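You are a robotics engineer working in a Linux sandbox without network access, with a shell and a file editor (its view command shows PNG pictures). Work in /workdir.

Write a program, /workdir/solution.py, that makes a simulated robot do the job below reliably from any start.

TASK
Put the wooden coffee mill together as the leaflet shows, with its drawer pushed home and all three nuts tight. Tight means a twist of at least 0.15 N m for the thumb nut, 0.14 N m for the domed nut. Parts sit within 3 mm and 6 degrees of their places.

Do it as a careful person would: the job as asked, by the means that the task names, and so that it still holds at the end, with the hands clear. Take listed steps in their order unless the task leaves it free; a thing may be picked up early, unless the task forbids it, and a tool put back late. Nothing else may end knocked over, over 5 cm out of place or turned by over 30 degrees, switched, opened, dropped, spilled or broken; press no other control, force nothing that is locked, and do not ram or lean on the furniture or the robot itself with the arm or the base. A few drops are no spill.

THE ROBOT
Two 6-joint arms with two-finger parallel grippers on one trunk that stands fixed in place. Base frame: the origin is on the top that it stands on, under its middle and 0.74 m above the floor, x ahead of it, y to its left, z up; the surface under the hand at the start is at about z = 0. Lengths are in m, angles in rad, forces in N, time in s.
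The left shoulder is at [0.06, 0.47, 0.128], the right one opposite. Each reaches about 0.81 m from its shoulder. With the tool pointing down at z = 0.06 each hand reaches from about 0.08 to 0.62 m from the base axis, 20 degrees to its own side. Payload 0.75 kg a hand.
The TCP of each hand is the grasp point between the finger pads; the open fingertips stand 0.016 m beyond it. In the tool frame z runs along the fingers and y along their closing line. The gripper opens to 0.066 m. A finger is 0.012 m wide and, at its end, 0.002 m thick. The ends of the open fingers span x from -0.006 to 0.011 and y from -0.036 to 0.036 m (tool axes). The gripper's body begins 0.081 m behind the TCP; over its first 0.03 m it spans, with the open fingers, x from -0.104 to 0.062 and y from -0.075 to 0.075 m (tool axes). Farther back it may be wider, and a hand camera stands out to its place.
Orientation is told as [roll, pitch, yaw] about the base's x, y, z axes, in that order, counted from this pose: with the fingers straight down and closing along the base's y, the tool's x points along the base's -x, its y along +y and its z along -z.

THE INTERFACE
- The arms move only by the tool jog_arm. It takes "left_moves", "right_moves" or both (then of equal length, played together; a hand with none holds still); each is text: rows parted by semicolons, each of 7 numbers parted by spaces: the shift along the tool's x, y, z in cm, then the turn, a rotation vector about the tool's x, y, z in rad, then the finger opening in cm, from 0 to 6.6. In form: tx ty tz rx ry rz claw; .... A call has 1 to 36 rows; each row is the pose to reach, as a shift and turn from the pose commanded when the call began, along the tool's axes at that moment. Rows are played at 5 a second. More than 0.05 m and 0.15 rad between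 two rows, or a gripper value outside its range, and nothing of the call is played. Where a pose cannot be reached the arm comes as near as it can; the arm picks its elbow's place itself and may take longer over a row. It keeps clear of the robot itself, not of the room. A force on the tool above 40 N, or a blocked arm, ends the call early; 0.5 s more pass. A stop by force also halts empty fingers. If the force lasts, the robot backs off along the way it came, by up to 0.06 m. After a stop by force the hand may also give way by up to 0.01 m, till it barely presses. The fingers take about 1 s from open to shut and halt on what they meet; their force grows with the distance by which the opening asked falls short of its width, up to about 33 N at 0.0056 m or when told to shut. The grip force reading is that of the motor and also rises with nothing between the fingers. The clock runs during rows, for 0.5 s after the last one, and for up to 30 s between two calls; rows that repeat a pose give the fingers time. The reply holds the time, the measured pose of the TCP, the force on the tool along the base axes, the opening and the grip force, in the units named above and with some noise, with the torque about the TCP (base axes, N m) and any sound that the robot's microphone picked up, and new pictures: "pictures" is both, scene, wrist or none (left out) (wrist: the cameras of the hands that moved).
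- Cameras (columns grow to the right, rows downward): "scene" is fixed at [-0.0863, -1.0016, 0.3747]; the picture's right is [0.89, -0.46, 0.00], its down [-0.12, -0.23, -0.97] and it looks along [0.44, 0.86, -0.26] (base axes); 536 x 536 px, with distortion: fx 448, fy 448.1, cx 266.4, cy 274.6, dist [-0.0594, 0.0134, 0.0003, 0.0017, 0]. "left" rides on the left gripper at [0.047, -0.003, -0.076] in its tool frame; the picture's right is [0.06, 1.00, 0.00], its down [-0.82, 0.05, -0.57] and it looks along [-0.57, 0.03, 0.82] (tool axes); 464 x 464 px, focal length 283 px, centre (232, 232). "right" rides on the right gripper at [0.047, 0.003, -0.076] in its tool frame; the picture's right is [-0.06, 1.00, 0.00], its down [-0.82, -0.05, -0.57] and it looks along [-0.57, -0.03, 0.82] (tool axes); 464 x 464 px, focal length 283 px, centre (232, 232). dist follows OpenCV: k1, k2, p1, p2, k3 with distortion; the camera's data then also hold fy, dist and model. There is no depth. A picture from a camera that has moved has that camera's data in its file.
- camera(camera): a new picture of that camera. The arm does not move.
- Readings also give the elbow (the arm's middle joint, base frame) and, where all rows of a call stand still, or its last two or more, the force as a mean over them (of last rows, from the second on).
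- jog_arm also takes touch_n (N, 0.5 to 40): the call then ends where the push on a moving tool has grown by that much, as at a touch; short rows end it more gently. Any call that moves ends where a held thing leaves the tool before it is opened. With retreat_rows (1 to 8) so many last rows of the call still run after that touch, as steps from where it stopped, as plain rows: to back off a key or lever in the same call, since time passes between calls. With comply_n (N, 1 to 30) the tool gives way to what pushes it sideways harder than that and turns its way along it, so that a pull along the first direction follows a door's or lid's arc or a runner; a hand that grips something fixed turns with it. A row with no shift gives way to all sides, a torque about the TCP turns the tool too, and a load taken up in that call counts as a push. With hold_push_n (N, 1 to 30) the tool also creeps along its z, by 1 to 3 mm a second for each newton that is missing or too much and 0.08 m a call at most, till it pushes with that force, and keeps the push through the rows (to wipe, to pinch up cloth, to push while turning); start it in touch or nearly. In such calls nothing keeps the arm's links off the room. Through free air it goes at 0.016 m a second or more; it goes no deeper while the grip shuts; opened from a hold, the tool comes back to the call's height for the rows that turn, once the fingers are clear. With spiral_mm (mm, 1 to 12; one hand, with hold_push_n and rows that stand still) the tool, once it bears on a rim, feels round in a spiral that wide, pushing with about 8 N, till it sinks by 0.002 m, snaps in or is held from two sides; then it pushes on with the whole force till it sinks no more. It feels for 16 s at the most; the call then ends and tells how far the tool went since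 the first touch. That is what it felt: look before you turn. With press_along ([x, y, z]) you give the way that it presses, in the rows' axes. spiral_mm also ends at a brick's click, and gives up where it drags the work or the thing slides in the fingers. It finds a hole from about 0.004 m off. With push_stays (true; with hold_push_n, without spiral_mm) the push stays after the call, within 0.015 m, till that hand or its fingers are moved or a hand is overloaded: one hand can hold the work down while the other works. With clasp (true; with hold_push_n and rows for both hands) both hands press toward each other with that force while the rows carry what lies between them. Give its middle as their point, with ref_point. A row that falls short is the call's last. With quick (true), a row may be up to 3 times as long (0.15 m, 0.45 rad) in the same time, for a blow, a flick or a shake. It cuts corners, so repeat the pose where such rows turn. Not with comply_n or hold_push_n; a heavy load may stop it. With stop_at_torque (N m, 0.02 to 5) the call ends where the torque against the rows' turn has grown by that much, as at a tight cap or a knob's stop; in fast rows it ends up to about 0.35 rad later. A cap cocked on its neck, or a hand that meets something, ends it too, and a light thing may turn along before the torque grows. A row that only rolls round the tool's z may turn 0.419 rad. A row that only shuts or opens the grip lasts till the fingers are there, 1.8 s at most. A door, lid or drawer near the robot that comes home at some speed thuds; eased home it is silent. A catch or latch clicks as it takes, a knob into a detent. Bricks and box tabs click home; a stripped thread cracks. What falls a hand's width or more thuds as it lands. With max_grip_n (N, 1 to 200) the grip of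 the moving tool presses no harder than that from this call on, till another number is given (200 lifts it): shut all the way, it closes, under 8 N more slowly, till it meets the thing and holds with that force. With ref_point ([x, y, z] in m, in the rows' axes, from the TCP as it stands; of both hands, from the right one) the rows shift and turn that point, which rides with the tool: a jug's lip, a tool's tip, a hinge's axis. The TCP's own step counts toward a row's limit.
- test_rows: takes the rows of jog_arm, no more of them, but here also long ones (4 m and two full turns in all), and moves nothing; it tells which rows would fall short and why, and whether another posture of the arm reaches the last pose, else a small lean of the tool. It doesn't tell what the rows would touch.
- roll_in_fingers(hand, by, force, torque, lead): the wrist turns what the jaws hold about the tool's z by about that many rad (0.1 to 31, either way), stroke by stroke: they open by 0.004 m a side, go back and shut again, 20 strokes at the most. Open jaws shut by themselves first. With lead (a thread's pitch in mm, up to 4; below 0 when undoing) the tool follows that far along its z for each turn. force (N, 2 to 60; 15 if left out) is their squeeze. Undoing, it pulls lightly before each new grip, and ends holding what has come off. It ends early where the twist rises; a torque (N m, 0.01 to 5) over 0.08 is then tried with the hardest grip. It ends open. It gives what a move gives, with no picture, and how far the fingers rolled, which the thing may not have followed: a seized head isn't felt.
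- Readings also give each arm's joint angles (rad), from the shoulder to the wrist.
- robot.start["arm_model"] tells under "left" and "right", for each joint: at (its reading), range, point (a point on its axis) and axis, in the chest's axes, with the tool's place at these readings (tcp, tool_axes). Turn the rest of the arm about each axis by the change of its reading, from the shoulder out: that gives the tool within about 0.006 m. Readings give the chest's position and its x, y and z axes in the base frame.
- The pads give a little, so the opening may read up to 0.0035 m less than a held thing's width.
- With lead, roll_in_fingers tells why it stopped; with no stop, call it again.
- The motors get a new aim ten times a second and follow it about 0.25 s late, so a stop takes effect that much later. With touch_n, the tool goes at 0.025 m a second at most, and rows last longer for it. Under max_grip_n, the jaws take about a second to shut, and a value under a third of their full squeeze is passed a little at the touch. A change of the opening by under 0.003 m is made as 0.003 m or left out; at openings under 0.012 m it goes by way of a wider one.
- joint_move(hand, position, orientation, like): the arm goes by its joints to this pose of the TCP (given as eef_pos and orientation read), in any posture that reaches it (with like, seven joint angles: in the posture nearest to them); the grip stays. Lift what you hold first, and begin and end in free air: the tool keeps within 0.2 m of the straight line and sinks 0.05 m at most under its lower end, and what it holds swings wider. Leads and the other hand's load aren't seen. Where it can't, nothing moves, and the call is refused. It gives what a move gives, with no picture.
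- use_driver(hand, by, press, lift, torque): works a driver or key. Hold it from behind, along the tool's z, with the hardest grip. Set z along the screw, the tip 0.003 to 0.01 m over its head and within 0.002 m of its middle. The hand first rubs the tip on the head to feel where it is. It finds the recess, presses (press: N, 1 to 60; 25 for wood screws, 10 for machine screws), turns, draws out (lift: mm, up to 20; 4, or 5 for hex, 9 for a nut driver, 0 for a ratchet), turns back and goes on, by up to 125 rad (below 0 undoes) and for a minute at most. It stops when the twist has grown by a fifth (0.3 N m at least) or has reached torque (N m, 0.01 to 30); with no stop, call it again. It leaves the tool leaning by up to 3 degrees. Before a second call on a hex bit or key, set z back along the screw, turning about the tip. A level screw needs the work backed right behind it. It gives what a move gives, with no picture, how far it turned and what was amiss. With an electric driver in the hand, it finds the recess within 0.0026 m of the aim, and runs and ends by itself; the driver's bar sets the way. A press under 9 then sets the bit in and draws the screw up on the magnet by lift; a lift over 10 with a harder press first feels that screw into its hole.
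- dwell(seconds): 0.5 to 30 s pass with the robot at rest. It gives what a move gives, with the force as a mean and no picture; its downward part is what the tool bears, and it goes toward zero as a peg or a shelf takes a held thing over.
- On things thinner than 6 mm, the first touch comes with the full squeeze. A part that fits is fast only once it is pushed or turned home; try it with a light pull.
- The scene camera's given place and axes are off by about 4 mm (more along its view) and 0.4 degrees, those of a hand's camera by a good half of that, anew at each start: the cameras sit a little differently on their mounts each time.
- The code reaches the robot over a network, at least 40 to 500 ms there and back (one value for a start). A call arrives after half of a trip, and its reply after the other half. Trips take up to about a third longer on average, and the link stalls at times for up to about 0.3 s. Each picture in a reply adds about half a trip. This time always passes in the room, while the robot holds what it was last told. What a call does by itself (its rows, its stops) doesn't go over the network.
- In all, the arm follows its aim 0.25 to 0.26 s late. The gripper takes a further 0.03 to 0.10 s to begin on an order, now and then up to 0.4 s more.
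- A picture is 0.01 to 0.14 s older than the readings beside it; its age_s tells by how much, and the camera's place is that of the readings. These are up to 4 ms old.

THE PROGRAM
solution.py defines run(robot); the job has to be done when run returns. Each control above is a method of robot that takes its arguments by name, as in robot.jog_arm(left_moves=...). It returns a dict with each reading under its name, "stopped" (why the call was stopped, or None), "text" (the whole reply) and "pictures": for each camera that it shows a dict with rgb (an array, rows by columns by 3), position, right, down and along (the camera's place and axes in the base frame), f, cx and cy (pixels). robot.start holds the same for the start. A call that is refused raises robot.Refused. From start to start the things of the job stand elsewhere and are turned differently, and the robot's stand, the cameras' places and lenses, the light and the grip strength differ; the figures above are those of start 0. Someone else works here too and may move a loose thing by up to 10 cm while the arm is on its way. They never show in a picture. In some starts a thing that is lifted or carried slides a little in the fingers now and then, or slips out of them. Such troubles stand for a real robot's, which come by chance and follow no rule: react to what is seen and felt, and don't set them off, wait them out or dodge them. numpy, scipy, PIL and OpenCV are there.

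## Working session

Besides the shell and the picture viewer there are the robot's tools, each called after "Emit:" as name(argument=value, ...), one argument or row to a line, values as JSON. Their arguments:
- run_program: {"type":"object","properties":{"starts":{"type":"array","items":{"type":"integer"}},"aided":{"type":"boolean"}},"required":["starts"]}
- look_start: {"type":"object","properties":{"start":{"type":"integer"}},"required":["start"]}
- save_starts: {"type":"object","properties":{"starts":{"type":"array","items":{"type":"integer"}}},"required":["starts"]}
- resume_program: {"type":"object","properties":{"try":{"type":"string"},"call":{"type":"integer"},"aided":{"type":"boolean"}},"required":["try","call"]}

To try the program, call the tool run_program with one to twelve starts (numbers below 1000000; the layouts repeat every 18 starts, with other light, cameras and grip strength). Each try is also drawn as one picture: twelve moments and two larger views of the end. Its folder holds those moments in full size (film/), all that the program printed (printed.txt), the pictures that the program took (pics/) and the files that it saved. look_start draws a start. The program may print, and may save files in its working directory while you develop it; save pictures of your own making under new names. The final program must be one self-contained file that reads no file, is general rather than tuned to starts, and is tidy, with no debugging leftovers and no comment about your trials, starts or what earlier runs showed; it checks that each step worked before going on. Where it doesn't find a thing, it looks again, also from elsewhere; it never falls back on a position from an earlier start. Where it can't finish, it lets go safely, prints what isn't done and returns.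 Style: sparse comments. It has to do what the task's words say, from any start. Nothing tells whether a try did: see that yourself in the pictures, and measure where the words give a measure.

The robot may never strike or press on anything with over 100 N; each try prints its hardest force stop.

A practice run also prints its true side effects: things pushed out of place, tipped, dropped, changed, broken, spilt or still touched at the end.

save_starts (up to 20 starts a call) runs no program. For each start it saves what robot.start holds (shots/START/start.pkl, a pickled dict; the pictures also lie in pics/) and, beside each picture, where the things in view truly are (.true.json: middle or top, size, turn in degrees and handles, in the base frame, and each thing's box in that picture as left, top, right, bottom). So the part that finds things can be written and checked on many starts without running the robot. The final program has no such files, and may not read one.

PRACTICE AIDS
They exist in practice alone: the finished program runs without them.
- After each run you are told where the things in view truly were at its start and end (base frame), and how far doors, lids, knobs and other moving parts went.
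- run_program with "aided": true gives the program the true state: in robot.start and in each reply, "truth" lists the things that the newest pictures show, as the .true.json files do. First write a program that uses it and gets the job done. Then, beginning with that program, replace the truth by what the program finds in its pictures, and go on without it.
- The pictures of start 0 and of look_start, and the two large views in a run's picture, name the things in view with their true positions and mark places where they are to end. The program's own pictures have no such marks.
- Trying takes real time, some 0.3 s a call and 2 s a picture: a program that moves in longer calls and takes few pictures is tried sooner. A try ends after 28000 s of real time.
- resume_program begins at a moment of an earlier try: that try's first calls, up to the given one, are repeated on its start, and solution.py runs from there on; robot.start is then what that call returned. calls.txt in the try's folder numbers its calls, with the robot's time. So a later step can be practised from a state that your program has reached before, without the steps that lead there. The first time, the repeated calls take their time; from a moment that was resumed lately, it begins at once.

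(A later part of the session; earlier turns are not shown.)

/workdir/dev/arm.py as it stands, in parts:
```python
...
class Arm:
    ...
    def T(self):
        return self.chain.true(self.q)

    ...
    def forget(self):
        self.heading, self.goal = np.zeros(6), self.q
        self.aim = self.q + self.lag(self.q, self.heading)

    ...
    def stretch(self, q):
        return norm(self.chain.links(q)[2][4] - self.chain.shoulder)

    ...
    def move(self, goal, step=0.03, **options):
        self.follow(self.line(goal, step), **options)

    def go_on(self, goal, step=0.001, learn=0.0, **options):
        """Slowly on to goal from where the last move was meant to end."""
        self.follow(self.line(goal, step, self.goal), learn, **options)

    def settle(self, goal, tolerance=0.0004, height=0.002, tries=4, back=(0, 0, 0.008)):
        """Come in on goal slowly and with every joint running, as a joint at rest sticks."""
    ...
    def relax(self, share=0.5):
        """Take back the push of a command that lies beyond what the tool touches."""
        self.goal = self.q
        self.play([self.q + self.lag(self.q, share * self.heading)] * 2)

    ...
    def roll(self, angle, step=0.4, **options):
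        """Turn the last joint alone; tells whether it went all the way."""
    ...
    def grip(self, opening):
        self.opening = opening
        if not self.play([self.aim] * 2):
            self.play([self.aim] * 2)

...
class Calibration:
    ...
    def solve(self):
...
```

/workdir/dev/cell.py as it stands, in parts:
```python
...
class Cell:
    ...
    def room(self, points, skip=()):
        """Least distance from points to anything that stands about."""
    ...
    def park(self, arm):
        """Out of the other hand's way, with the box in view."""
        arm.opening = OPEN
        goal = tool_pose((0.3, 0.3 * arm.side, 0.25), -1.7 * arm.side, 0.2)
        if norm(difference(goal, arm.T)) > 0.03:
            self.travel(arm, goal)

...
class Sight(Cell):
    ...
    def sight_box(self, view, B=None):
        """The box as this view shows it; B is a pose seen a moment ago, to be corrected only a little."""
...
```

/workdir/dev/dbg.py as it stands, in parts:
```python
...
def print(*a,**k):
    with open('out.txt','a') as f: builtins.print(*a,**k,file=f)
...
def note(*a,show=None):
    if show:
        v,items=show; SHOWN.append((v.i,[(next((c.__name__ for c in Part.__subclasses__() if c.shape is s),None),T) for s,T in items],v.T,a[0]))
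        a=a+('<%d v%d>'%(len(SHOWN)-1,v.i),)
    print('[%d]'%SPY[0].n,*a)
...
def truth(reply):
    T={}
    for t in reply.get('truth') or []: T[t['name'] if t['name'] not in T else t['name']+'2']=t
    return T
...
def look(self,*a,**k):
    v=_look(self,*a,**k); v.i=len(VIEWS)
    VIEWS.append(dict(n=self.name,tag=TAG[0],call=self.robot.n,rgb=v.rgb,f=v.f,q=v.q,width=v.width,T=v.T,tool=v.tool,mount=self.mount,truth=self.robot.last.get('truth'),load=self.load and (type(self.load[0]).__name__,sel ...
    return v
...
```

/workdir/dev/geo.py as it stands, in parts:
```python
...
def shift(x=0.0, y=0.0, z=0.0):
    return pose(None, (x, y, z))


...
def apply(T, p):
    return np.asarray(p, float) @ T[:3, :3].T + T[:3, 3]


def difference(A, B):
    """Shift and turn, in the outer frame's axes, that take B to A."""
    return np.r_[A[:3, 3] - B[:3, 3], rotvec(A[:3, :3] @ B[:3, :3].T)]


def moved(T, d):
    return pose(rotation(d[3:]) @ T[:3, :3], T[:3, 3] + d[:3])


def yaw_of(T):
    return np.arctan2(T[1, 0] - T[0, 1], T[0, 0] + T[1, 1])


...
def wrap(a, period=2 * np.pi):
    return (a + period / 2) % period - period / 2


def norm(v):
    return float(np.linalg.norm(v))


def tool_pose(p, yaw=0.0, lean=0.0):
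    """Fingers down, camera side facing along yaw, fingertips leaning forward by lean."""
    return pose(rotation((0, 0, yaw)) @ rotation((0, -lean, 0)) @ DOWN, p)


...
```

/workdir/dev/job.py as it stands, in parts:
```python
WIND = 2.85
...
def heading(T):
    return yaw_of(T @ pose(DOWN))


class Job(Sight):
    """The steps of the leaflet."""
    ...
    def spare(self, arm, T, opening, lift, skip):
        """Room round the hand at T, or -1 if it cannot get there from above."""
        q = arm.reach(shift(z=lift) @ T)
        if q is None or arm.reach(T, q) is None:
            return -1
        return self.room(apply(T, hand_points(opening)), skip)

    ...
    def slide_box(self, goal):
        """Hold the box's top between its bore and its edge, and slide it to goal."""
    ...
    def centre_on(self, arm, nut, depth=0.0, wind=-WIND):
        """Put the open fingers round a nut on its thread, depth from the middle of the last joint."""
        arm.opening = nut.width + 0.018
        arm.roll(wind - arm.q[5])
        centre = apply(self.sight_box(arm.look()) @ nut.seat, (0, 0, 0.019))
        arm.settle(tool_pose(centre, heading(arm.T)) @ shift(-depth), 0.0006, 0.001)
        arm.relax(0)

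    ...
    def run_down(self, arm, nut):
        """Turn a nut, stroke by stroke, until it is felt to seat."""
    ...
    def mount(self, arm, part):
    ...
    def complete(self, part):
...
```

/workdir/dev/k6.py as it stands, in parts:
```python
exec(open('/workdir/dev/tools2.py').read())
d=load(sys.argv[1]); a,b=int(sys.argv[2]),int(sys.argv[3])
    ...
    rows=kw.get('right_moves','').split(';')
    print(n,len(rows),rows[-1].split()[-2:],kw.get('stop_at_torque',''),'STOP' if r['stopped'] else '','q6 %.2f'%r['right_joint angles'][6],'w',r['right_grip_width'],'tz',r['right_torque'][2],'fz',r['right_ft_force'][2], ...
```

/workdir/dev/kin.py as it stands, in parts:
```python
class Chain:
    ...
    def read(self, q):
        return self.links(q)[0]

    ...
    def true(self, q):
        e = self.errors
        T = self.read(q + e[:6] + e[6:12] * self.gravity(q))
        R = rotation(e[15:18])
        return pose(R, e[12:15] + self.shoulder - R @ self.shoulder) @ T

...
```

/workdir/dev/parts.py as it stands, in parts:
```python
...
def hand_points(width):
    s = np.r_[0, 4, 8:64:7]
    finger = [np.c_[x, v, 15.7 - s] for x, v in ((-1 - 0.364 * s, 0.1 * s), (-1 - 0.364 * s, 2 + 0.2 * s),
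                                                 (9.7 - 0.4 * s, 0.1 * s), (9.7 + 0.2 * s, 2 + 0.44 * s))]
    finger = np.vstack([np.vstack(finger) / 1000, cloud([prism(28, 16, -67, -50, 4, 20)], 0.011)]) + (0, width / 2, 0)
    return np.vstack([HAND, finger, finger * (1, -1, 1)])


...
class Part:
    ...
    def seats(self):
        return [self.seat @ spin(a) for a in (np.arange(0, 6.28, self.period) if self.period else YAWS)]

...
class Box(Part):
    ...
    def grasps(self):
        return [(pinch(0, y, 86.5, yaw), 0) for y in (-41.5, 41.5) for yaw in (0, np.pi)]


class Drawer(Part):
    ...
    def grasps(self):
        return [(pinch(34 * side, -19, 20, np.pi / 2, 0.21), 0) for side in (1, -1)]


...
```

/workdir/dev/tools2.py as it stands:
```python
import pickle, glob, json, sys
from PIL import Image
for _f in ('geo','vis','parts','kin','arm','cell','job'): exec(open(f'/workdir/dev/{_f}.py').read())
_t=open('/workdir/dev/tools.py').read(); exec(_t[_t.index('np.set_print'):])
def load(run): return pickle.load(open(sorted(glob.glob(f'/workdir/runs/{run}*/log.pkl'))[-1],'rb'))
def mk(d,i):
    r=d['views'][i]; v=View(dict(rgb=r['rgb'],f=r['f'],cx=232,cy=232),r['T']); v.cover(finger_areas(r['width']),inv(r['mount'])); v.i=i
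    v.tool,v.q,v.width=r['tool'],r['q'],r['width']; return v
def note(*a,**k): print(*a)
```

```bash
cd /workdir; export OMP_NUM_THREADS=1; cat > dev/m6.py <<'E'
def main(job,robot):
    arm=job.right; bridge,nut=job.steps[4],job.steps[5]
    job.mount(arm,bridge); job.mount(arm,nut); job.run_down(arm,nut)
    def yaw():
        arm.look(); T=truth(robot.last); n=min((t for k,t in T.items() if 'thumb' in k),key=lambda t:-t['centre'][2]); return n['yaw']-T['mill box']['yaw'],T['mill box']['yaw'],n['centre'][2]
    print('seated',yaw())
    def stroke(depth,torque,angle=0.4,step=0.06,dz=0):
        seat=nut.seat; nut.seat=shift(z=dz)@seat
        job.centre_on(arm,nut,depth); nut.seat=seat; arm.grip(0); t0=arm.twist
        ok=arm.roll(angle,step,stop_at_torque=torque); tw=arm.twist; w=arm.width; f=arm.reply['right_ft_force']; g=arm.reply['right_gripper_force']; arm.grip(0.031)
        print('stroke depth',depth,'dz',dz,'stop',torque,'step',step,'FIRED' if not ok else '-','q %.2f'%(arm.q[5]+WIND),t0,tw,w,g,f,yaw())
    for t in (0.10,0.12,0.14,0.16): stroke(0.003,t)
    for t in (0.12,0.14,0.16): stroke(0.0,t,1.0)
    for t in (0.14,0.16): stroke(0.005,t)
    for t in (0.14,0.16,0.18): stroke(0.003,t,dz=-0.002)
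    for t in (0.14,0.16,0.18): stroke(0.003,t,dz=0.003)
    for t in (0.16,0.2): stroke(0.002,t,0.8,0.4)
    for t in (0.14,0.16,0.2):
        job.centre_on(arm,nut,0.002,0)
        r=robot.roll_in_fingers(hand='right',by=-1.5 if 0 else 1.5,force=60,torque=t,lead=0.1); arm.note(r); arm.forget(); print('rif',t,yaw())
E
./b m6 032_start42 cal
```

```text
/workdir/runs/032_start42/log.pkl call 65
ok 1776 lines
```

Emit:
resume_program(
  try="032_start42",
  call=65,
  aided=true,
)

```text
start 42: the program ran to its end; ended at 158 s after 14 calls; force stops 0; side effects: none; picture: runs/033_start42/film.png
truly, at the start (base frame, m): mill box middle [0.256, -0.089, 0.077], turned -55.0 degrees; grounds drawer middle [0.276, 0.276, 0.031], turned -92.0 degrees; burr ring middle [0.393, 0.288, 0.027], turned -92.0 degrees; burr shaft middle [0.375, 0.188, 0.075], turned -92.0 degrees; brass hopper middle [0.243, 0.142, 0.027], turned -92.0 degrees; shaft bridge middle [0.416, -0.319, 0.026], turned -86.0 degrees; notched collar middle [0.303, -0.417, 0.015], turned -86.0 degrees; mill crank middle [0.338, -0.318, 0.04], turned -86.0 degrees; domed nut middle [0.239, -0.371, 0.02], turned -86.0 degrees; thumb nut middle [0.241, -0.25, 0.016], turned -86.0 degrees; thumb nut middle [0.245, -0.31, 0.016], turned -86.0 degrees; mill fittings board middle [0.327, -0.325, 0.011], turned -86.0 degrees; mill parts board middle [0.315, 0.21, 0.012], turned -92.0 degrees; box mill leaflet middle [0.626, -0.394, 0.133], turned -85.0 degrees
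truly, at the end (base frame, m): mill box middle [0.256, -0.089, 0.077], turned -55.0 degrees; grounds drawer middle [0.276, 0.276, 0.031], turned -92.0 degrees; burr ring middle [0.393, 0.288, 0.027], turned -92.0 degrees; burr shaft middle [0.375, 0.188, 0.075], turned -92.0 degrees; brass hopper middle [0.243, 0.142, 0.027], turned -92.0 degrees; shaft bridge middle [0.413, -0.319, 0.026], turned -86.0 degrees; notched collar middle [0.303, -0.417, 0.015], turned -86.0 degrees; mill crank middle [0.338, -0.318, 0.04], turned -86.0 degrees; domed nut middle [0.239, -0.371, 0.02], turned -86.0 degrees; thumb nut middle [0.241, -0.25, 0.016], turned -86.0 degrees; thumb nut middle [0.245, -0.31, 0.016], turned -86.0 degrees; mill fittings board middle [0.327, -0.325, 0.011], turned -86.0 degrees; box mill leaflet middle [0.626, -0.394, 0.133], turned -85.0 degrees; mill parts board middle [0.315, 0.21, 0.012], turned -92.0 degrees; cake sheet middle [0.265, -0.36, -0.356], turned -90.0 degrees
```

```bash
cd /workdir; cat runs/033_start42/out.txt | cut -c1-200; ./o 032_start42 | sed -n '/plan bridge/,/plan thumb/p' | cut -c1-200
```

```text
resumed off right [ 0.0038  0.0122 -0.0135  0.0003  0.0047 -0.0009]
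[66] plan bridge cost 1.78 yaw [ 94. 125.] lean 0.0
[68] refind bridge 0.77 [-0.1 -2.3  0.4 -4.1] <0 v0>
[70] refind bridge 0.81 [ 0.3  0.1 -0.4  0.3] <1 v1>
[78] closed [-0.8 -0.  -1. ] width 0.0211 21.1
  [79] jog_arm NOTE stopped in row 6 (right hand): the held thing left the tool
Traceback (most recent call last):
  File "solution.py", line 1753, in run
    try: main(job,SPY[0])
         ~~~~^^^^^^^^^^^^
  File "solution.py", line 1758, in main
    job.mount(arm,bridge); job.mount(arm,nut); job.run_down(arm,nut)
    ~~~~~~~~~^^^^^^^^^^^^
  File "solution.py", line 1615, in mount
    self.pick(arm, part, G)
    ~~~~~~~~~^^^^^^^^^^^^^^
  File "solution.py", line 1270, in pick
    arm.move(shift(z=0.03) @ arm.T, 0.006)
    ~~~~~~~~^^^^^^^^^^^^^^^^^^^^^^^^^^^^^^
  File "solution.py", line 761, in move
    self.follow(self.line(goal, step), **options)
    ~~~~~~~~~~~^^^^^^^^^^^^^^^^^^^^^^^^^^^^^^^^^^
  File "solution.py", line 754, in follow
    if not self.play(aims[:count], **options):
           ~~~~~~~~~^^^^^^^^^^^^^^^^^^^^^^^^^
  File "solution.py", line 690, in play
    return self.jog(rows, aims[-1], **options)
           ~~~~~~~~^^^^^^^^^^^^^^^^^^^^^^^^^^^
  File "solution.py", line 701, in jog
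    raise Trouble('the %s slipped out of the fingers' % part.name)
<run_path>.Trouble: the bridge slipped out of the fingers

[220] plan bridge cost 1.46 yaw [ 94. 105.] lean 0.0
[232] closed [-1.5 -1.6 -0.1] width 0.0211 21.5
[234] load 0.89/0.89 275 [-0.2 0.1 0.1 -3. -6.3 -0.7]
[236] load 0.85/0.86 275 [-0.1 0. -0.1 2.2 -3.7 -1. ]
[238] load 0.86/0.86 276 [-0.1 0. -0.2 0.8 -1.1 -1. ]
[252] sunk to -5.4 [-0.2 1.3 3.6 -4. 2.3]
[256] seated bridge 0.79 265 [ 0.2 0.4 0.2 -3.9 1.9 -1. ]
 TRUTH mill box [0.272, -0.066] -76/0; shaft bridge [ 0 1 138] 1/0
[256] plan thumb nut cost 0.20 yaw [45. 90.] lean 0.0
```

```bash
cd /workdir; export OMP_NUM_THREADS=1; python3 - <<'E'
exec(open('dev/tools2.py').read())
d=load('033')
for k,kw,r in d['log'][-3:]:
    t=truth(r); print(k,r['time_s'],r['right_eef_pos'],r['right_grip_width'],r['right_gripper_force'],r['stopped'],t.get('shaft bridge',{}).get('centre'))
s=open('dev/m6.py').read().replace("job.mount(arm,bridge); job.mount(arm,nut);","job.complete(bridge); job.mount(arm,nut);")
open('dev/m6.py','w').write(s)
E
./b m6 032_start42 cal
```

```text
jog_arm 154.6 [0.4154, -0.3204, 0.0347] 0.0379 0.1 None [0.416, -0.319, 0.026]
jog_arm 156.0 [0.4153, -0.3203, 0.0348] 0.0211 21.1 None [0.415, -0.319, 0.026]
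jog_arm 158.0 [0.4126, -0.3206, 0.0602] 0.0 16.5 stopped in row 6 (right hand): the held thing left the tool; the commanded pose is now the measured one [0.413, -0.319, 0.026]
/workdir/runs/032_start42/log.pkl call 65
ok 1776 lines
```

Emit:
resume_program(
  try="032_start42",
  call=65,
  aided=true,
)

```text
start 42: the program ran to its end; ended at 664 s after 293 calls; force stops 0; side effects: none; picture: runs/034_start42/film.png
truly, at the start (base frame, m): mill box middle [0.256, -0.089, 0.077], turned -55.0 degrees; grounds drawer middle [0.276, 0.276, 0.031], turned -92.0 degrees; burr ring middle [0.393, 0.288, 0.027], turned -92.0 degrees; burr shaft middle [0.375, 0.188, 0.075], turned -92.0 degrees; brass hopper middle [0.243, 0.142, 0.027], turned -92.0 degrees; shaft bridge middle [0.416, -0.319, 0.026], turned -86.0 degrees; notched collar middle [0.303, -0.417, 0.015], turned -86.0 degrees; mill crank middle [0.338, -0.318, 0.04], turned -86.0 degrees; domed nut middle [0.239, -0.371, 0.02], turned -86.0 degrees; thumb nut middle [0.241, -0.25, 0.016], turned -86.0 degrees; thumb nut middle [0.245, -0.31, 0.016], turned -86.0 degrees; mill fittings board middle [0.327, -0.325, 0.011], turned -86.0 degrees; mill parts board middle [0.315, 0.21, 0.012], turned -92.0 degrees; box mill leaflet middle [0.626, -0.394, 0.133], turned -85.0 degrees
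truly, at the end (base frame, m): mill box middle [0.264, -0.082, 0.077], turned -71.0 degrees; grounds drawer middle [0.276, 0.276, 0.031], turned -92.0 degrees; burr ring middle [0.393, 0.288, 0.027], turned -92.0 degrees; burr shaft middle [0.375, 0.188, 0.075], turned -92.0 degrees; brass hopper middle [0.243, 0.142, 0.027], turned -92.0 degrees; shaft bridge middle [0.265, -0.081, 0.138], turned -71.0 degrees; notched collar middle [0.303, -0.417, 0.015], turned -86.0 degrees; mill crank middle [0.338, -0.318, 0.04], turned -86.0 degrees; domed nut middle [0.239, -0.371, 0.02], turned -86.0 degrees; thumb nut middle [0.241, -0.25, 0.016], turned -86.0 degrees; thumb nut middle [0.282, -0.128, 0.147], turned -100.0 degrees; mill fittings board middle [0.327, -0.325, 0.011], turned -86.0 degrees; mill parts board middle [0.315, 0.21, 0.012], turned -92.0 degrees; box mill leaflet middle [0.626, -0.394, 0.133], turned -85.0 degrees
truly, parts that move: pink cake box right front ear turns from 90 (shut) to 0 (open) degrees: -0 at the start, -0 to -0 on the way, -0 at the end
```

```bash
cd /workdir; ./o 034 | grep -v '\] load 0\.[6-9]\|\] survey\|\] cal \|torque grew' | cut -c1-220
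```

```text
## /workdir/runs/034_start42/out.txt
resumed off right [ 0.0038 0.0122 -0.0135 0.0003 0.0047 -0.0009]
[66] plan bridge cost 1.78 yaw [ 94. 125.] lean 0.0
[78] closed [-0.9 0.3 -0.9] width 0.0211 21.1
[100] sunk to -4.6 [-1. 0.6 1.4 -8.4 -4.7]
[104] seated bridge 0.86 279 [-0.4 0.4 0.1 0.3 5.6 -0.6]
 TRUTH mill box [0.256, -0.089] -55/0; shaft bridge [ -1 1 138] -1/0
[104] plan thumb nut cost 0.31 yaw [45. 50.] lean 0.0
[115] closed [-0.3 -0.7 -0.1] width 0.0207 21.2
[129] sunk to 0.4 [ 1. 0.5 2.6 -11.8 2.8]
[165] run down, left -0.0
seated (-21.0, -56.0, 0.147)
stroke depth 0.003 dz 0 stop 0.1 step 0.06 FIRED q 0.06 0.0 -0.11 0.021 20.7 [0.0, 0.2, -0.4] (-24.0, -56.0, 0.147)
stroke depth 0.003 dz 0 stop 0.12 step 0.06 FIRED q 0.03 0.0 -0.12 0.0209 20.9 [-0.8, -0.8, -0.2] (-27.0, -56.0, 0.147)
stroke depth 0.003 dz 0 stop 0.14 step 0.06 - q 0.39 0.02 0.07 0.0209 21.2 [2.3, 2.3, 2.1] (-27.0, -56.0, 0.147)
stroke depth 0.003 dz 0 stop 0.16 step 0.06 - q 0.40 0.0 0.12 0.0209 21.0 [2.2, 4.5, 3.9] (-26.0, -57.0, 0.147)
stroke depth 0.0 dz 0 stop 0.12 step 0.06 FIRED q 0.04 0.01 -0.1 0.0209 21.0 [0.3, -0.9, 0.1] (-27.0, -57.0, 0.147)
stroke depth 0.0 dz 0 stop 0.14 step 0.06 FIRED q 0.08 -0.01 -0.05 0.0209 20.9 [-1.1, -0.6, -0.6] (-27.0, -57.0, 0.147)
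stroke depth 0.0 dz 0 stop 0.16 step 0.06 - q 1.01 0.04 0.03 0.0207 20.9 [1.0, 1.2, -0.5] (-27.0, -58.0, 0.147)
stroke depth 0.005 dz 0 stop 0.14 step 0.06 FIRED q 0.12 0.01 -0.1 0.0209 20.8 [0.5, -0.1, -0.2] (-27.0, -58.0, 0.147)
stroke depth 0.005 dz 0 stop 0.16 step 0.06 - q 0.40 -0.02 0.1 0.0209 21.1 [-1.3, -1.8, -0.6] (-28.0, -58.0, 0.147)
stroke depth 0.003 dz -0.002 stop 0.14 step 0.06 FIRED q 0.10 0.01 -0.08 0.0209 21.3 [-0.9, -0.8, 0.1] (-28.0, -58.0, 0.147)
stroke depth 0.003 dz -0.002 stop 0.16 step 0.06 - q 0.40 0.0 0.09 0.0209 21.1 [1.0, 1.1, -0.3] (-29.0, -58.0, 0.147)
stroke depth 0.003 dz -0.002 stop 0.18 step 0.06 - q 0.40 0.03 0.06 0.0209 21.5 [0.5, 1.4, -0.5] (-29.0, -58.0, 0.147)
stroke depth 0.003 dz 0.003 stop 0.14 step 0.06 - q 0.41 0.05 0.08 0.0209 21.3 [0.6, 1.9, -0.3] (-28.0, -59.0, 0.147)
stroke depth 0.003 dz 0.003 stop 0.16 step 0.06 - q 0.40 0.01 0.07 0.0209 21.2 [2.1, 5.1, -0.3] (-29.0, -59.0, 0.147)
stroke depth 0.003 dz 0.003 stop 0.18 step 0.06 - q 0.41 0.04 0.08 0.0209 20.8 [-0.3, 1.6, -1.2] (-29.0, -59.0, 0.147)
stroke depth 0.002 dz 0 stop 0.16 step 0.4 FIRED q 0.18 0.0 -0.06 0.0213 21.1 [0.7, 0.6, 1.0] (-29.0, -59.0, 0.147)
stroke depth 0.002 dz 0 stop 0.2 step 0.4 - q 0.78 0.03 0.17 0.0206 20.8 [2.1, 5.5, 3.0] (-29.0, -60.0, 0.147)
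 [341] roll_in_fingers NOTE fingers rolled: 0.367|strokes: 2|stopped: the twist at the wrist rose to the torque asked for
rif 0.14 (-29.0, -60.0, 0.147)
 [350] roll_in_fingers NOTE fingers rolled: 0.209|strokes: 2|stopped: the twist at the wrist rose to the torque asked for
rif 0.16 (-29.0, -59.0, 0.147)
 [357] roll_in_fingers NOTE fingers rolled: 1.501|strokes: 2
rif 0.2 (-29.0, -71.0, 0.147)
```

```bash
cd /workdir; export OMP_NUM_THREADS=1; python3 - <<'E'
exec(open('dev/tools2.py').read())
d=load('032_start42'); s=d['start']; print(s.keys()); print(s['text'][:600]); print([ (k,v) for k,v in s['truth'][0].items()])
r=d['log'][400][2]; print([t for t in r['truth'] if 'thumb' in t['name']])
E
cat > dev/m6.py <<'E'
def main(job,robot):
    arm=job.right; bridge,nut=job.steps[4],job.steps[5]
    job.complete(bridge); job.mount(arm,nut); job.run_down(arm,nut)
    def yaw():
        arm.look(); T=truth(robot.last); n=min((t for k,t in T.items() if 'thumb' in k),key=lambda t:-t['centre'][2]); return n['yaw']-T['mill box']['yaw'],T['mill box']['yaw'],n['centre'][2]
    print('seated',yaw())
    def stroke(depth,torque,angle=0.4,step=0.06,dz=0):
        seat=nut.seat; nut.seat=shift(z=dz)@seat
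        job.centre_on(arm,nut,depth); nut.seat=seat; arm.grip(0); t0=arm.twist
        ok=arm.roll(angle,step,stop_at_torque=torque); tw=arm.twist; w=arm.width; f=arm.reply['right_ft_force']; g=arm.reply['right_gripper_force']; arm.grip(0.031)
        print('stroke depth',depth,'dz',dz,'stop',torque,'step',step,'FIRED' if not ok else '-','q %.2f'%(arm.q[5]+WIND),t0,tw,w,g,f,yaw())
    for t in (0.14,0.16,0.16): stroke(0.003,t)
    def press(deep,torque,opening=0.015,angle=0.4,depth=0.004):
        centre=apply(job.sight_box(arm.look())@nut.seat,(0,0,0.012+0.0157))
        arm.move(shift(z=centre[2]+0.008-arm.T[2,3])@arm.T,0.005); arm.roll(-1-arm.q[5]); arm.grip(opening)
        goal=tool_pose(centre,heading(arm.T))@shift(-depth)
        arm.settle(shift(z=0.003)@goal,0.0005)
        try: arm.go_on(shift(z=-deep)@goal,0.003)
        except Trouble as t: print(t)
        f0=arm.reply['right_ft_force']; off=difference(arm.T,goal)[:3]*1000; q=arm.q[5]
        ok=arm.roll(angle,0.06,stop_at_torque=torque); tw=arm.twist; f=arm.reply['right_ft_force']; q=arm.q[5]-q; w=arm.width
        arm.relax(0); arm.move(shift(z=0.01)@goal,0.004)
        print('press',deep,'open',opening,w,'stop',torque,'FIRED' if not ok else '-','q %.2f'%q,tw,f0,f,off.round(1),yaw())
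    for deep,t in ((0.008,0.12),(0.008,0.16),(0.012,0.16),(0.016,0.16),(0.016,0.2),(0.02,0.2),(0.024,0.24)): press(deep,t)
    for deep,t in ((0.016,0.2),(0.02,0.24)): press(deep,t,0.018)
E
./b m6 032_start42 cal
```

```text
dict_keys(['stopped', 'text', 'time_s', 'left_eef_pos', 'left_orientation', 'left_ft_force', 'left_torque', 'left_grip_width', 'left_gripper_force', 'left_joint angles', 'left_elbow', 'right_eef_pos', 'right_orientation', 'right_ft_force', 'right_torque', 'right_grip_width', 'right_gripper_force', 'right_joint angles', 'right_elbow', 'chest position', 'chest axes', 'truth', 'pictures', 'arm_model'])
time_s: 0.0
left_eef_pos: [0.3008, 0.4697, 0.3257]
left_orientation: [0.002, 0.008, -0.003]
left_ft_force: [-0.8, 0.1, 0.2]
left_torque: [0.02, 0.02, 0.0]
left_grip_width: 0.0659
left_gripper_force: 0.1
left_joint angles: [0.002, -0.335, 0.0, 1.585, -0.003, 1.901, -0.003]
left_elbow: [0.0181, 0.4702, 0.431]
right_eef_pos: [0.3064, -0.2854, 0.3464]
right_orientation: [-0.005, 0.005, 0.0]
right_ft_force: [0.1, -0.2, 0.3]
right_torque: [-0.01, 0.0, -0.01]
right_grip_width: 0.0659
right_gripper_force: 0.0
right_joint angles: [0.644, -0.091, 0.0, 1.272, -0.002, 1.969, 0.642]
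right_elbow: [0.086, -0
[('name', 'mill box'), ('centre', [0.256, -0.089, 0.077]), ('size', [0.132, 0.134, 0.153]), ('yaw', -55.0), ('tilt', 0), ('foot_top_z', [0.0, 0.153])]
[{'name': 'thumb nut', 'centre': [0.241, -0.25, 0.016], 'size': [0.022, 0.022, 0.012], 'yaw': -86.0, 'tilt': 0, 'foot_top_z': [0.01, 0.022]}, {'name': 'thumb nut', 'centre': [0.285, -0.116, 0.147], 'size': [0.022, 0.022, 0.012], 'yaw': -42.0, 'tilt': 0, 'foot_top_z': [0.141, 0.153]}]
/workdir/runs/032_start42/log.pkl call 65
ok 1781 lines
```

Emit:
resume_program(
  try="032_start42",
  call=65,
  aided=true,
)

```text
start 42: the program ran to its end; ended at 598 s after 242 calls; force stops 1, the hardest at 40 N; side effects: none; picture: runs/035_start42/film.png
truly, at the start (base frame, m): mill box middle [0.256, -0.089, 0.077], turned -55.0 degrees; grounds drawer middle [0.276, 0.276, 0.031], turned -92.0 degrees; burr ring middle [0.393, 0.288, 0.027], turned -92.0 degrees; burr shaft middle [0.375, 0.188, 0.075], turned -92.0 degrees; brass hopper middle [0.243, 0.142, 0.027], turned -92.0 degrees; shaft bridge middle [0.416, -0.319, 0.026], turned -86.0 degrees; notched collar middle [0.303, -0.417, 0.015], turned -86.0 degrees; mill crank middle [0.338, -0.318, 0.04], turned -86.0 degrees; domed nut middle [0.239, -0.371, 0.02], turned -86.0 degrees; thumb nut middle [0.241, -0.25, 0.016], turned -86.0 degrees; thumb nut middle [0.245, -0.31, 0.016], turned -86.0 degrees; mill fittings board middle [0.327, -0.325, 0.011], turned -86.0 degrees; mill parts board middle [0.315, 0.21, 0.012], turned -92.0 degrees; box mill leaflet middle [0.626, -0.394, 0.133], turned -85.0 degrees
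truly, at the end (base frame, m): mill box middle [0.257, -0.087, 0.077], turned -57.0 degrees; grounds drawer middle [0.276, 0.276, 0.031], turned -92.0 degrees; burr ring middle [0.393, 0.288, 0.027], turned -92.0 degrees; burr shaft middle [0.375, 0.188, 0.075], turned -92.0 degrees; brass hopper middle [0.243, 0.142, 0.027], turned -92.0 degrees; shaft bridge middle [0.259, -0.086, 0.138], turned -57.0 degrees; notched collar middle [0.303, -0.417, 0.015], turned -86.0 degrees; mill crank middle [0.338, -0.318, 0.04], turned -86.0 degrees; domed nut middle [0.239, -0.371, 0.02], turned -86.0 degrees; thumb nut middle [0.241, -0.25, 0.016], turned -86.0 degrees; thumb nut middle [0.285, -0.128, 0.147], turned -85.0 degrees; mill parts board middle [0.315, 0.21, 0.012], turned -92.0 degrees; mill fittings board middle [0.327, -0.325, 0.011], turned -86.0 degrees; box mill leaflet middle [0.626, -0.394, 0.133], turned -85.0 degrees
truly, parts that move: pink cake box right front ear turns from 90 (shut) to 0 (open) degrees: -0 at the start, -0 to -0 on the way, -0 at the end
```

```bash
cd /workdir; ./o 035 | grep -v '\] load 0\.[6-9]\|\] survey\|\] cal \|torque grew' | cut -c1-220
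```

```text
## /workdir/runs/035_start42/out.txt
resumed off right [ 0.0038 0.0122 -0.0135 0.0003 0.0047 -0.0009]
[66] plan bridge cost 1.78 yaw [ 94. 125.] lean 0.0
[78] closed [-0.5 -0.1 -0.1] width 0.0211 21.1
[100] sunk to -4.4 [-0.7 0.9 8.1 -9.3 -3. ]
[104] seated bridge 0.83 279 [ 0. 0.9 -0. -1.3 5.8 3.1]
 TRUTH mill box [0.256, -0.089] -55/0; shaft bridge [ -2 1 138] 0/0
[104] plan thumb nut cost 0.31 yaw [45. 50.] lean 0.0
[116] closed [ 0.4 0.4 -0.1] width 0.0207 21.2
[130] sunk to 1.0 [ 0.5 0.5 5.2 -8.9 -5.2]
[166] run down, left 0.0
seated (-19.0, -57.0, 0.147)
stroke depth 0.003 dz 0 stop 0.14 step 0.06 - q 0.40 0.0 0.11 0.0207 21.0 [2.5, 4.0, 0.1] (-22.0, -57.0, 0.147)
stroke depth 0.003 dz 0 stop 0.16 step 0.06 - q 0.40 -0.01 0.1 0.0209 20.4 [-2.3, -3.1, 0.0] (-25.0, -57.0, 0.147)
stroke depth 0.003 dz 0 stop 0.16 step 0.06 - q 0.41 0.06 0.1 0.0209 21.3 [0.1, -0.9, 0.2] (-25.0, -57.0, 0.147)
press 0.008 open 0.015 0.0157 stop 0.12 - q 0.40 0.18 [1.7, 2.5, 22.3] [-0.8, -4.8, 22.2] [-0.2 0.1 0.8] (-26.0, -57.0, 0.147)
press 0.008 open 0.015 0.0155 stop 0.16 - q 0.39 0.17 [1.6, 3.4, 22.9] [-0.2, -2.5, 19.4] [0.3 1.2 0.8] (-26.0, -57.0, 0.147)
press 0.012 open 0.015 0.0144 stop 0.16 - q 0.39 0.08 [2.8, 6.0, 25.7] [0.2, -5.8, 17.7] [ 0.4 -0.2 1.1] (-26.0, -57.0, 0.147)
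press 0.016 open 0.015 0.0147 stop 0.16 - q 0.39 0.12 [3.1, 2.0, 32.4] [1.9, -3.4, 26.6] [ 0.1 -0.1 1.1] (-27.0, -57.0, 0.147)
press 0.016 open 0.015 0.0153 stop 0.2 - q 0.39 0.12 [-0.2, -2.2, 31.7] [-0.1, -5.6, 27.7] [ 0.7 -0.2 0.9] (-27.0, -57.0, 0.147)
press 0.02 open 0.015 0.0148 stop 0.2 - q 0.38 0.18 [2.6, 1.6, 35.4] [-0.8, -7.5, 28.7] [ 1.2 -0. 1. ] (-27.0, -57.0, 0.147)
 [279] jog_arm NOTE stopped in row 10 (right hand): the force on the tool passed its limit at 40 N (the readings are from after the stop)
the right hand was stopped: stopped in row 10 (right hand): the force on the tool passed its limit at 40 N (the readings are from after the stop); the commanded pose is now the measured one
press 0.024 open 0.015 0.0147 stop 0.24 - q 0.39 0.01 [-3.6, -3.7, -1.5] [-1.4, -1.0, -0.3] [0.4 0.3 1. ] (-27.0, -57.0, 0.147)
press 0.016 open 0.018 0.0174 stop 0.2 - q 0.38 0.19 [4.0, 4.8, 30.8] [5.5, 0.7, 32.9] [1.4 0. 1.1] (-28.0, -57.0, 0.147)
press 0.02 open 0.018 0.0181 stop 0.24 - q 0.38 0.2 [0.6, 0.0, 36.0] [-0.3, -4.1, 31.6] [0.3 0. 1.1] (-28.0, -57.0, 0.147)
```

```bash
cd /workdir; export OMP_NUM_THREADS=1; cat > dev/off.py <<'E'
exec(open('/workdir/dev/tools2.py').read())
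def tell(*a): pass
class Stub: pass
def restore(run,name):
    d=load(run); s=pickle.loads(d['states'][name]); r=Stub(); r.start=d['start']
    job=Job(r); parts=[job.box]+job.steps; vars(job).update(s['job']); job.unseen=s['unseen']; job.calibration.covariance=s['cov']
    for p,x in zip(parts,s['parts']): vars(p).update(x)
    for n,(x,e,l) in s['arms'].items():
        a=job.arms[n]; vars(a).update(x); a.chain.errors=e; a.load=l and (parts[l[0]],l[1])
    return job,d
E
cat > dev/r1.py <<'E'
exec(open('/workdir/dev/off.py').read())
for run,st,k in (('032_start37','done5',6),('032_start38','done5',6),('032_start43','done3',4)):
    job,d=restore(run,st); part=job.steps[k]; arm=job.right; print(run,job.box.T[:3,3],np.degrees(yaw_of(job.box.T)),arm.chain.shoulder,arm.chain.errors[:6],arm.chain.errors[12:15])
    for G,c in part.grasps()[::(3 if k==6 else 1)]:
        for seat in part.seats()[:(1 if k==6 else 2)]:
            T=job.box.T@seat@G; up=shift(z=part.entries[0]+0.02)@T
            wrist=apply(up,(0,0,-0.2))-arm.chain.shoulder; b=np.arctan2(wrist[1],wrist[0]); tw=wrap(b-heading(T))
            q,ok=arm.chain.solve(up,np.array([b,0.2,1.4,0,1.55,tw]),margin=0.06)
            print(' head %.0f lean %.2f'%(np.degrees(heading(T)),c),'wrist %.3f'%norm(wrist),ok,'stretch %.3f'%arm.stretch(q),q.round(2),'room %.4f %.4f'%(job.room(apply(T,hand_points(part.width+0.008)),[part]),job.spare(arm,part.T@G,part.width+part.gap,0.04,[part])))
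print(arm.chain.lo,arm.chain.hi,arm.chain.points)
E
python3 dev/r1.py
```

```text
032_start37 [ 0.2707 -0.0278  0.    ] -107.37505656545673 [ 0.0599 -0.4699  0.1282] [-0.0136  0.0061 -0.0053  0.0523 -0.039  -0.0849] [0.0023 0.0002 0.0002]
 head -107 lean 0.00 wrist 0.600 False stretch 0.600 [ 1.15  0.78  0.49 -0.04  1.92  2.99] room 0.0048 0.0202
 head -62 lean 0.00 wrist 0.600 True stretch 0.599 [ 1.15  0.77  0.5  -0.05  1.91  2.31] room 0.0030 0.0245
 head -17 lean 0.00 wrist 0.600 True stretch 0.599 [ 1.15  0.77  0.5  -0.05  1.91  1.53] room 0.0030 0.0366
 head 28 lean 0.00 wrist 0.600 True stretch 0.599 [ 1.15  0.77  0.5  -0.05  1.91  0.74] room 0.0030 0.0189
 head 73 lean 0.00 wrist 0.600 True stretch 0.599 [ 1.15  0.77  0.5  -0.05  1.91 -0.04] room 0.0048 0.0247
 head 118 lean 0.00 wrist 0.600 True stretch 0.599 [ 1.15  0.77  0.5  -0.05  1.91 -0.83] room 0.0030 -1.0000
 head 163 lean 0.00 wrist 0.600 True stretch 0.599 [ 1.15  0.77  0.5  -0.05  1.91 -1.61] room 0.0030 0.0380
 head -152 lean 0.00 wrist 0.600 True stretch 0.599 [ 1.15  0.77  0.5  -0.05  1.91 -2.4 ] room 0.0030 0.0258
032_start38 [0.2796 0.0244 0.    ] -95.3835858440367 [ 0.06  -0.47   0.128] [-0.0092  0.0063 -0.0051  0.0402 -0.0353  0.0123] [ 0.0003 -0.0015  0.0007]
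 head -95 lean 0.00 wrist 0.645 False stretch 0.605 [ 1.19  1.    0.09 -0.03  2.08  2.83] room 0.0048 0.0206
 head -50 lean 0.00 wrist 0.645 False stretch 0.605 [ 1.19  1.    0.09 -0.03  2.08  2.04] room 0.0030 0.0241
 head -5 lean 0.00 wrist 0.645 False stretch 0.605 [ 1.19  1.    0.09 -0.03  2.08  1.26] room 0.0030 0.0365
 head 40 lean 0.00 wrist 0.645 False stretch 0.605 [ 1.19  1.    0.09 -0.03  2.08  0.47] room 0.0030 0.0192
 head 85 lean 0.00 wrist 0.645 False stretch 0.605 [ 1.19  1.    0.09 -0.03  2.08 -0.31] room 0.0048 0.0249
 head 130 lean 0.00 wrist 0.645 False stretch 0.605 [ 1.19  1.    0.09 -0.03  2.08 -1.1 ] room 0.0030 -1.0000
 head 175 lean 0.00 wrist 0.645 False stretch 0.605 [ 1.19  1.    0.09 -0.03  2.08 -1.88] room 0.0030 0.0377
 head -140 lean 0.00 wrist 0.645 False stretch 0.605 [ 1.19  1.    0.09 -0.03  2.08 -2.67] room 0.0030 0.0261
032_start43 [ 0.2314 -0.0164  0.    ] -119.29500397843317 [ 0.06   -0.4702  0.1281] [ 0.0072 -0.0019  0.0012  0.0086 -0.0612  0.0307] [-0.0015 -0.0001  0.0004]
 head -119 lean 0.00 wrist 0.561 False stretch 0.561 [ 1.2   0.46  0.97 -0.01  1.77 -2.99] room 0.0045 -0.0056
 head 61 lean 0.00 wrist 0.565 True stretch 0.566 [ 1.2   0.48  0.93 -0.01  1.79  0.12] room 0.0045 -0.0056
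 head -119 lean 0.17 wrist 0.592 False stretch 0.592 [ 1.19  0.66  0.62  0.01  2.09 -2.99] room 0.0045 -0.0048
 head 61 lean 0.17 wrist 0.534 True stretch 0.534 [ 1.21  0.33  1.18 -0.04  1.52  0.13] room 0.0045 -0.0048
 head 61 lean 0.00 wrist 0.565 True stretch 0.566 [ 1.2   0.48  0.93 -0.01  1.79  0.12] room 0.0045 -0.0050
 head -119 lean 0.00 wrist 0.561 False stretch 0.561 [ 1.2   0.46  0.97 -0.01  1.77 -2.99] room 0.0045 -0.0050
 head 61 lean 0.17 wrist 0.534 True stretch 0.534 [ 1.21  0.33  1.18 -0.04  1.52  0.13] room 0.0045 -0.0060
 head -119 lean 0.17 wrist 0.592 False stretch 0.592 [ 1.19  0.66  0.62  0.01  2.09 -2.99] room 0.0045 -0.0060
[-3.0543 -1.8151  0.0349 -3.0543 -1.8326 -3.0543] [3.0543 1.2217 3.1067 3.0543 2.1991 3.0543] [[ 0.06   -0.4702  0.0801]
 [ 0.06   -0.4702  0.1281]
 [ 0.0837 -0.4561  0.4327]
 [ 0.2507 -0.3563  0.4793]
 [ 0.3342 -0.3065  0.5025]
 [ 0.3334 -0.3071  0.3978]]
```

```bash
cd /workdir; export OMP_NUM_THREADS=1; grep "survey" runs/032_start43/out.txt | head -16; cat > dev/m6.py <<'E'
def main(job,robot):
    job.slide_box(moved(job.box.T,np.array([0,-0.08,0,0,0,0.65])))
    for arm in job.arms.values(): job.park(arm)
E
./b m6 032_start38 cal; python3 - <<'E'
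exec(open('/workdir/dev/off.py').read())
job,d=restore('032_start43','cal')
for p in [job.box]+job.steps: print(p.name,p.T[:3,3].round(3),np.degrees(yaw_of(p.T)).round())
E
```

```text
[34] survey bridge 0.81 0.70 0.42 0.41 0.40
[34] survey thumb nut 0.79 0.76 0.59 0.48 0.42
[34] survey thumb nut 0.79 0.76 0.59 0.48 0.42
[34] survey collar 0.79 0.70 0.68 0.41 0.41
[34] survey crank 0.74 0.74 0.59 0.56 0.55
[34] survey domed nut 0.74 0.63 0.61 0.49 0.43
[64] survey drawer 0.71 0.71 0.44 0.42 0.37
[64] survey burr ring 0.79 0.31 0.29 0.28 0.27
[64] survey burr shaft 0.74 0.69 0.63 0.31 0.31
[64] survey hopper 0.76 0.32 0.28 0.26 0.25
[211] survey bridge 0.81 0.81 0.74 0.74 0.57
[223] survey bridge 0.82 0.82 0.74 0.74 0.58
[235] survey bridge 0.81 0.81 0.74 0.74 0.60
/workdir/runs/032_start38/log.pkl call 65
ok 1759 lines
box [ 0.229 -0.015  0.   ] -118.0
drawer [0.292 0.321 0.01 ] -97.0
burr ring [0.409 0.323 0.01 ] 0.0
burr shaft [0.383 0.225 0.012] -2.0
hopper [0.247 0.19  0.01 ] 0.0
bridge [ 0.429 -0.289  0.022] 87.0
thumb nut [ 0.262 -0.199  0.01 ] 0.0
thumb nut [ 0.259 -0.259  0.01 ] 0.0
collar [ 0.303 -0.372  0.01 ] -3.0
crank [ 0.353 -0.234  0.02 ] -93.0
domed nut [ 0.246 -0.319  0.01 ] 0.0
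```

Emit:
resume_program(
  try="032_start38",
  call=65,
  aided=true,
)

```text
start 38: the program ran to its end; ended at 196 s after 16 calls; force stops 0; side effects: none; picture: runs/036_start38/film.png
truly, at the start (base frame, m): mill box middle [0.267, 0.027, 0.077], turned -93.0 degrees; grounds drawer middle [0.275, 0.358, 0.031], turned -97.0 degrees; burr ring middle [0.392, 0.359, 0.027], turned -97.0 degrees; burr shaft middle [0.365, 0.261, 0.075], turned -97.0 degrees; brass hopper middle [0.23, 0.228, 0.027], turned -97.0 degrees; shaft bridge middle [0.417, -0.299, 0.026], turned -87.0 degrees; notched collar middle [0.302, -0.395, 0.015], turned -87.0 degrees; mill crank middle [0.339, -0.296, 0.04], turned -87.0 degrees; domed nut middle [0.239, -0.348, 0.02], turned -87.0 degrees; thumb nut middle [0.243, -0.228, 0.016], turned -87.0 degrees; thumb nut middle [0.246, -0.288, 0.016], turned -87.0 degrees; mill fittings board middle [0.327, -0.304, 0.011], turned -87.0 degrees; box mill leaflet middle [0.617, -0.387, 0.133], turned -88.0 degrees; mill parts board middle [0.308, 0.288, 0.012], turned -97.0 degrees
truly, at the end (base frame, m): mill box middle [0.267, -0.051, 0.077], turned -57.0 degrees; grounds drawer middle [0.275, 0.358, 0.031], turned -97.0 degrees; burr ring middle [0.392, 0.359, 0.027], turned -97.0 degrees; burr shaft middle [0.365, 0.261, 0.075], turned -97.0 degrees; brass hopper middle [0.23, 0.228, 0.027], turned -97.0 degrees; shaft bridge middle [0.417, -0.299, 0.026], turned -87.0 degrees; notched collar middle [0.302, -0.395, 0.015], turned -87.0 degrees; mill crank middle [0.339, -0.296, 0.04], turned -87.0 degrees; domed nut middle [0.239, -0.348, 0.02], turned -87.0 degrees; thumb nut middle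 [0.243, -0.228, 0.016], turned -87.0 degrees; thumb nut middle [0.246, -0.288, 0.016], turned -87.0 degrees; mill parts board middle [0.308, 0.288, 0.012], turned -97.0 degrees; mill fittings board middle [0.327, -0.304, 0.011], turned -87.0 degrees; box mill leaflet middle [0.617, -0.387, 0.133], turned -88.0 degrees
```

```bash
cd /workdir; export OMP_NUM_THREADS=1; cat dev/lay.py | head -30; python3 - <<'E'
import json,glob
for s in range(18):
    T={}
    for f in glob.glob(f'/workdir/shots/{s}/**/*.true.json',recursive=True):
        j=json.load(open(f)); j=j if isinstance(j,list) else j.get('things',j)
        for t in j: T[t['name']]=t
    l=T.get('box mill leaflet'); b=T['shaft bridge']; m=T['mill box']
    print(s,l and (l['centre'],l['size'],l['yaw'],l['tilt']),b['centre'][:2],b['yaw'],m['centre'][:2],m['yaw'],[k for k in T if not any(w in k for w in ('mill','burr','nut','collar','drawer','hopper','bridge'))])
E
```

```text
exec(open('/workdir/dev/tools2.py').read())
import time
NAMES={'drawer':'grounds drawer','burr ring':'burr ring','burr shaft':'burr shaft','hopper':'brass hopper','bridge':'shaft bridge','thumb nut':'thumb nut','collar':'notched collar','crank':'mill crank','domed nut':'domed nut','box':'mill box'}
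def layout(s):
    class R: start=pickle.load(open(f'/workdir/shots/{s}/start.pkl','rb'))
    job=Job(R); seen={}
    for f in glob.glob(f'/workdir/shots/{s}/pics/*.true.json'): seen.update(truth({'truth':json.load(open(f))['things']}))
    job.box.T=tpose(seen['mill box']); n=0
    for p in job.steps:
        name=NAMES[p.name]
        if p.name=='thumb nut': name+=('','2')[n]; n+=1
        if name not in seen: p.T=job.steps[0].T@shift(0.135,-0.03); continue
        p.T=tpose(seen[name])
        if p.name=='crank': p.T=p.T@shift(-0.0435)
    job.unseen={}
    return job
0 ([0.622, -0.386, 0.133], [0.42, 0.193, 0.265], -91.0, 0) [0.415, -0.33] -90.0 [0.219, -0.058] -106.0 []
1 ([0.578, -0.438, 0.133], [0.42, 0.193, 0.265], -92.0, 0) [0.417, -0.333] -89.0 [0.231, -0.03] -102.0 []
2 ([0.617, -0.387, 0.133], [0.42, 0.193, 0.265], -88.0, 0) [0.417, -0.299] -87.0 [0.267, 0.027] -93.0 []
3 ([0.601, -0.395, 0.133], [0.42, 0.193, 0.265], -90.0, 0) [0.415, -0.28] -90.0 [0.233, -0.046] -118.0 []
4 ([0.581, -0.419, 0.133], [0.42, 0.193, 0.265], -92.0, 0) [0.415, -0.33] -90.0 [0.227, -0.04] -83.0 []
5 ([0.598, -0.437, 0.133], [0.42, 0.193, 0.265], -91.0, 0) [0.413, -0.354] -98.0 [0.259, -0.094] -92.0 []
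6 ([0.626, -0.394, 0.133], [0.42, 0.193, 0.265], -85.0, 0) [0.417, -0.319] -86.0 [0.256, -0.089] -55.0 []
7 ([0.627, -0.386, 0.133], [0.42, 0.193, 0.265], -91.0, 0) [0.416, -0.29] -93.0 [0.22, -0.016] -119.0 []
8 ([0.582, -0.412, 0.133], [0.42, 0.193, 0.265], -92.0, 0) [0.415, -0.368] -93.0 [0.268, -0.11] -74.0 []
9 ([0.62, -0.388, 0.133], [0.42, 0.193, 0.265], -87.0, 0) [0.417, -0.332] -82.0 [0.226, -0.077] -65.0 []
10 ([0.614, -0.397, 0.133], [0.42, 0.193, 0.265], -86.0, 0) [0.418, -0.357] -91.0 [0.265, -0.102] -121.0 []
11 ([0.623, -0.385, 0.133], [0.42, 0.193, 0.265], -85.0, 0) [0.418, -0.334] -86.0 [0.271, -0.033] -71.0 []
12 ([0.604, -0.401, 0.133], [0.42, 0.193, 0.265], -98.0, 0) [0.415, -0.332] -90.0 [0.227, -0.046] -72.0 []
13 ([0.612, -0.407, 0.133], [0.42, 0.193, 0.265], -93.0, 0) [0.415, -0.33] -90.0 [0.243, -0.061] -63.0 []
14 ([0.607, -0.391, 0.133], [0.42, 0.193, 0.265], -98.0, 0) [0.415, -0.33] -90.0 [0.231, -0.081] -92.0 []
15 ([0.608, -0.405, 0.133], [0.42, 0.193, 0.265], -96.0, 0) [0.417, -0.341] -82.0 [0.242, -0.041] -110.0 []
16 ([0.64, -0.384, 0.133], [0.42, 0.193, 0.265], -90.0, 0) [0.416, -0.307] -97.0 [0.259, -0.036] -116.0 []
17 ([0.617, -0.416, 0.133], [0.42, 0.193, 0.265], -91.0, 0) [0.417, -0.329] -80.0 [0.231, -0.08] -91.0 []
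```

View /workdir/start0/pics/000_scene.png

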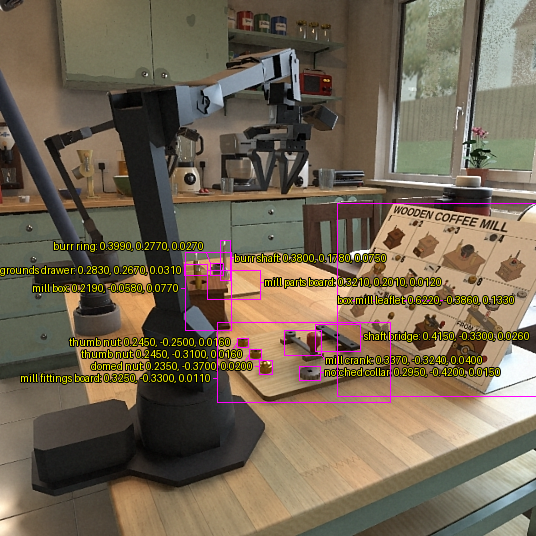

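```bash
cd /workdir; export OMP_NUM_THREADS=1; python3 - <<'E'
exec(open('/workdir/dev/off.py').read())
for run,ns in (('032_start39',(474,475,633,634,641,665)),('032_start36',(461,462,599)),('031_start29',(457,458,553,554))):
    d=load(run)
    for n in ns:
        k,kw,r=d['log'][n-1]; print(run,n,list(kw)[0],np.array(r['left_joint angles']).round(2),r['left_eef_pos'],r['left_ft_force'])
E
```

```text
032_start39 474 left_moves [ 1.24 -0.26  0.    2.49  0.   -0.4   0.04] [0.1933, 0.0824, 0.1968] [1.1, -0.6, 5.6]
032_start39 475 left_moves [ 1.24 -0.04  0.    2.32  0.01 -0.45  0.04] [0.2138, 0.028, 0.1806] [-2.9, 7.6, 2.1]
032_start39 633 left_moves [ 1.22 -0.26  0.    2.49 -0.03 -0.4   0.07] [0.2007, 0.0843, 0.1952] [1.5, -9.1, -5.1]
032_start39 634 left_moves [ 1.05 -0.26  0.    2.36 -0.24 -0.01  0.07] [0.2644, 0.1105, 0.1857] [1.5, -1.3, -6.2]
032_start39 641 left_moves [ 1.24 -0.04  0.    2.33  0.02 -0.46  0.03] [0.2121, 0.0292, 0.1796] [-2.2, 7.7, 3.0]
032_start39 665 left_moves [ 0.46 -0.27  0.    1.79  0.21  1.54 -1.2 ] [0.3036, 0.3038, 0.2551] [-1.1, -0.2, -5.3]
032_start36 461 left_moves [ 1.23 -0.2   0.    2.43 -0.02 -0.35  0.1 ] [0.2028, 0.069, 0.1886] [0.3, 0.4, 4.7]
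032_start36 462 left_moves [ 1.22  0.    0.    2.27 -0.   -0.4   0.08] [0.2255, 0.0203, 0.1724] [-3.6, 6.9, 2.2]
032_start36 599 left_moves [ 1.2  -0.21  0.    2.44 -0.05 -0.36  0.12] [0.2106, 0.074, 0.1888] [3.3, -7.7, -2.7]
031_start29 457 left_moves [ 1.16 -0.23  0.    2.48 -0.04 -0.37 -0.  ] [0.2234, 0.091, 0.1843] [1.5, -1.1, 4.8]
031_start29 458 left_moves [ 1.16 -0.02  0.    2.31 -0.01 -0.41 -0.04] [0.2455, 0.0403, 0.1702] [-3.8, 7.2, 2.4]
031_start29 553 left_moves [ 1.15 -0.24  0.    2.48 -0.04 -0.36 -0.01] [0.2256, 0.0936, 0.1864] [4.2, -7.9, -3.3]
031_start29 554 left_moves [ 0.47 -0.26  0.    1.8   0.18  1.57 -1.25] [0.2971, 0.309, 0.2471] [0.2, -0.6, -6.2]
```

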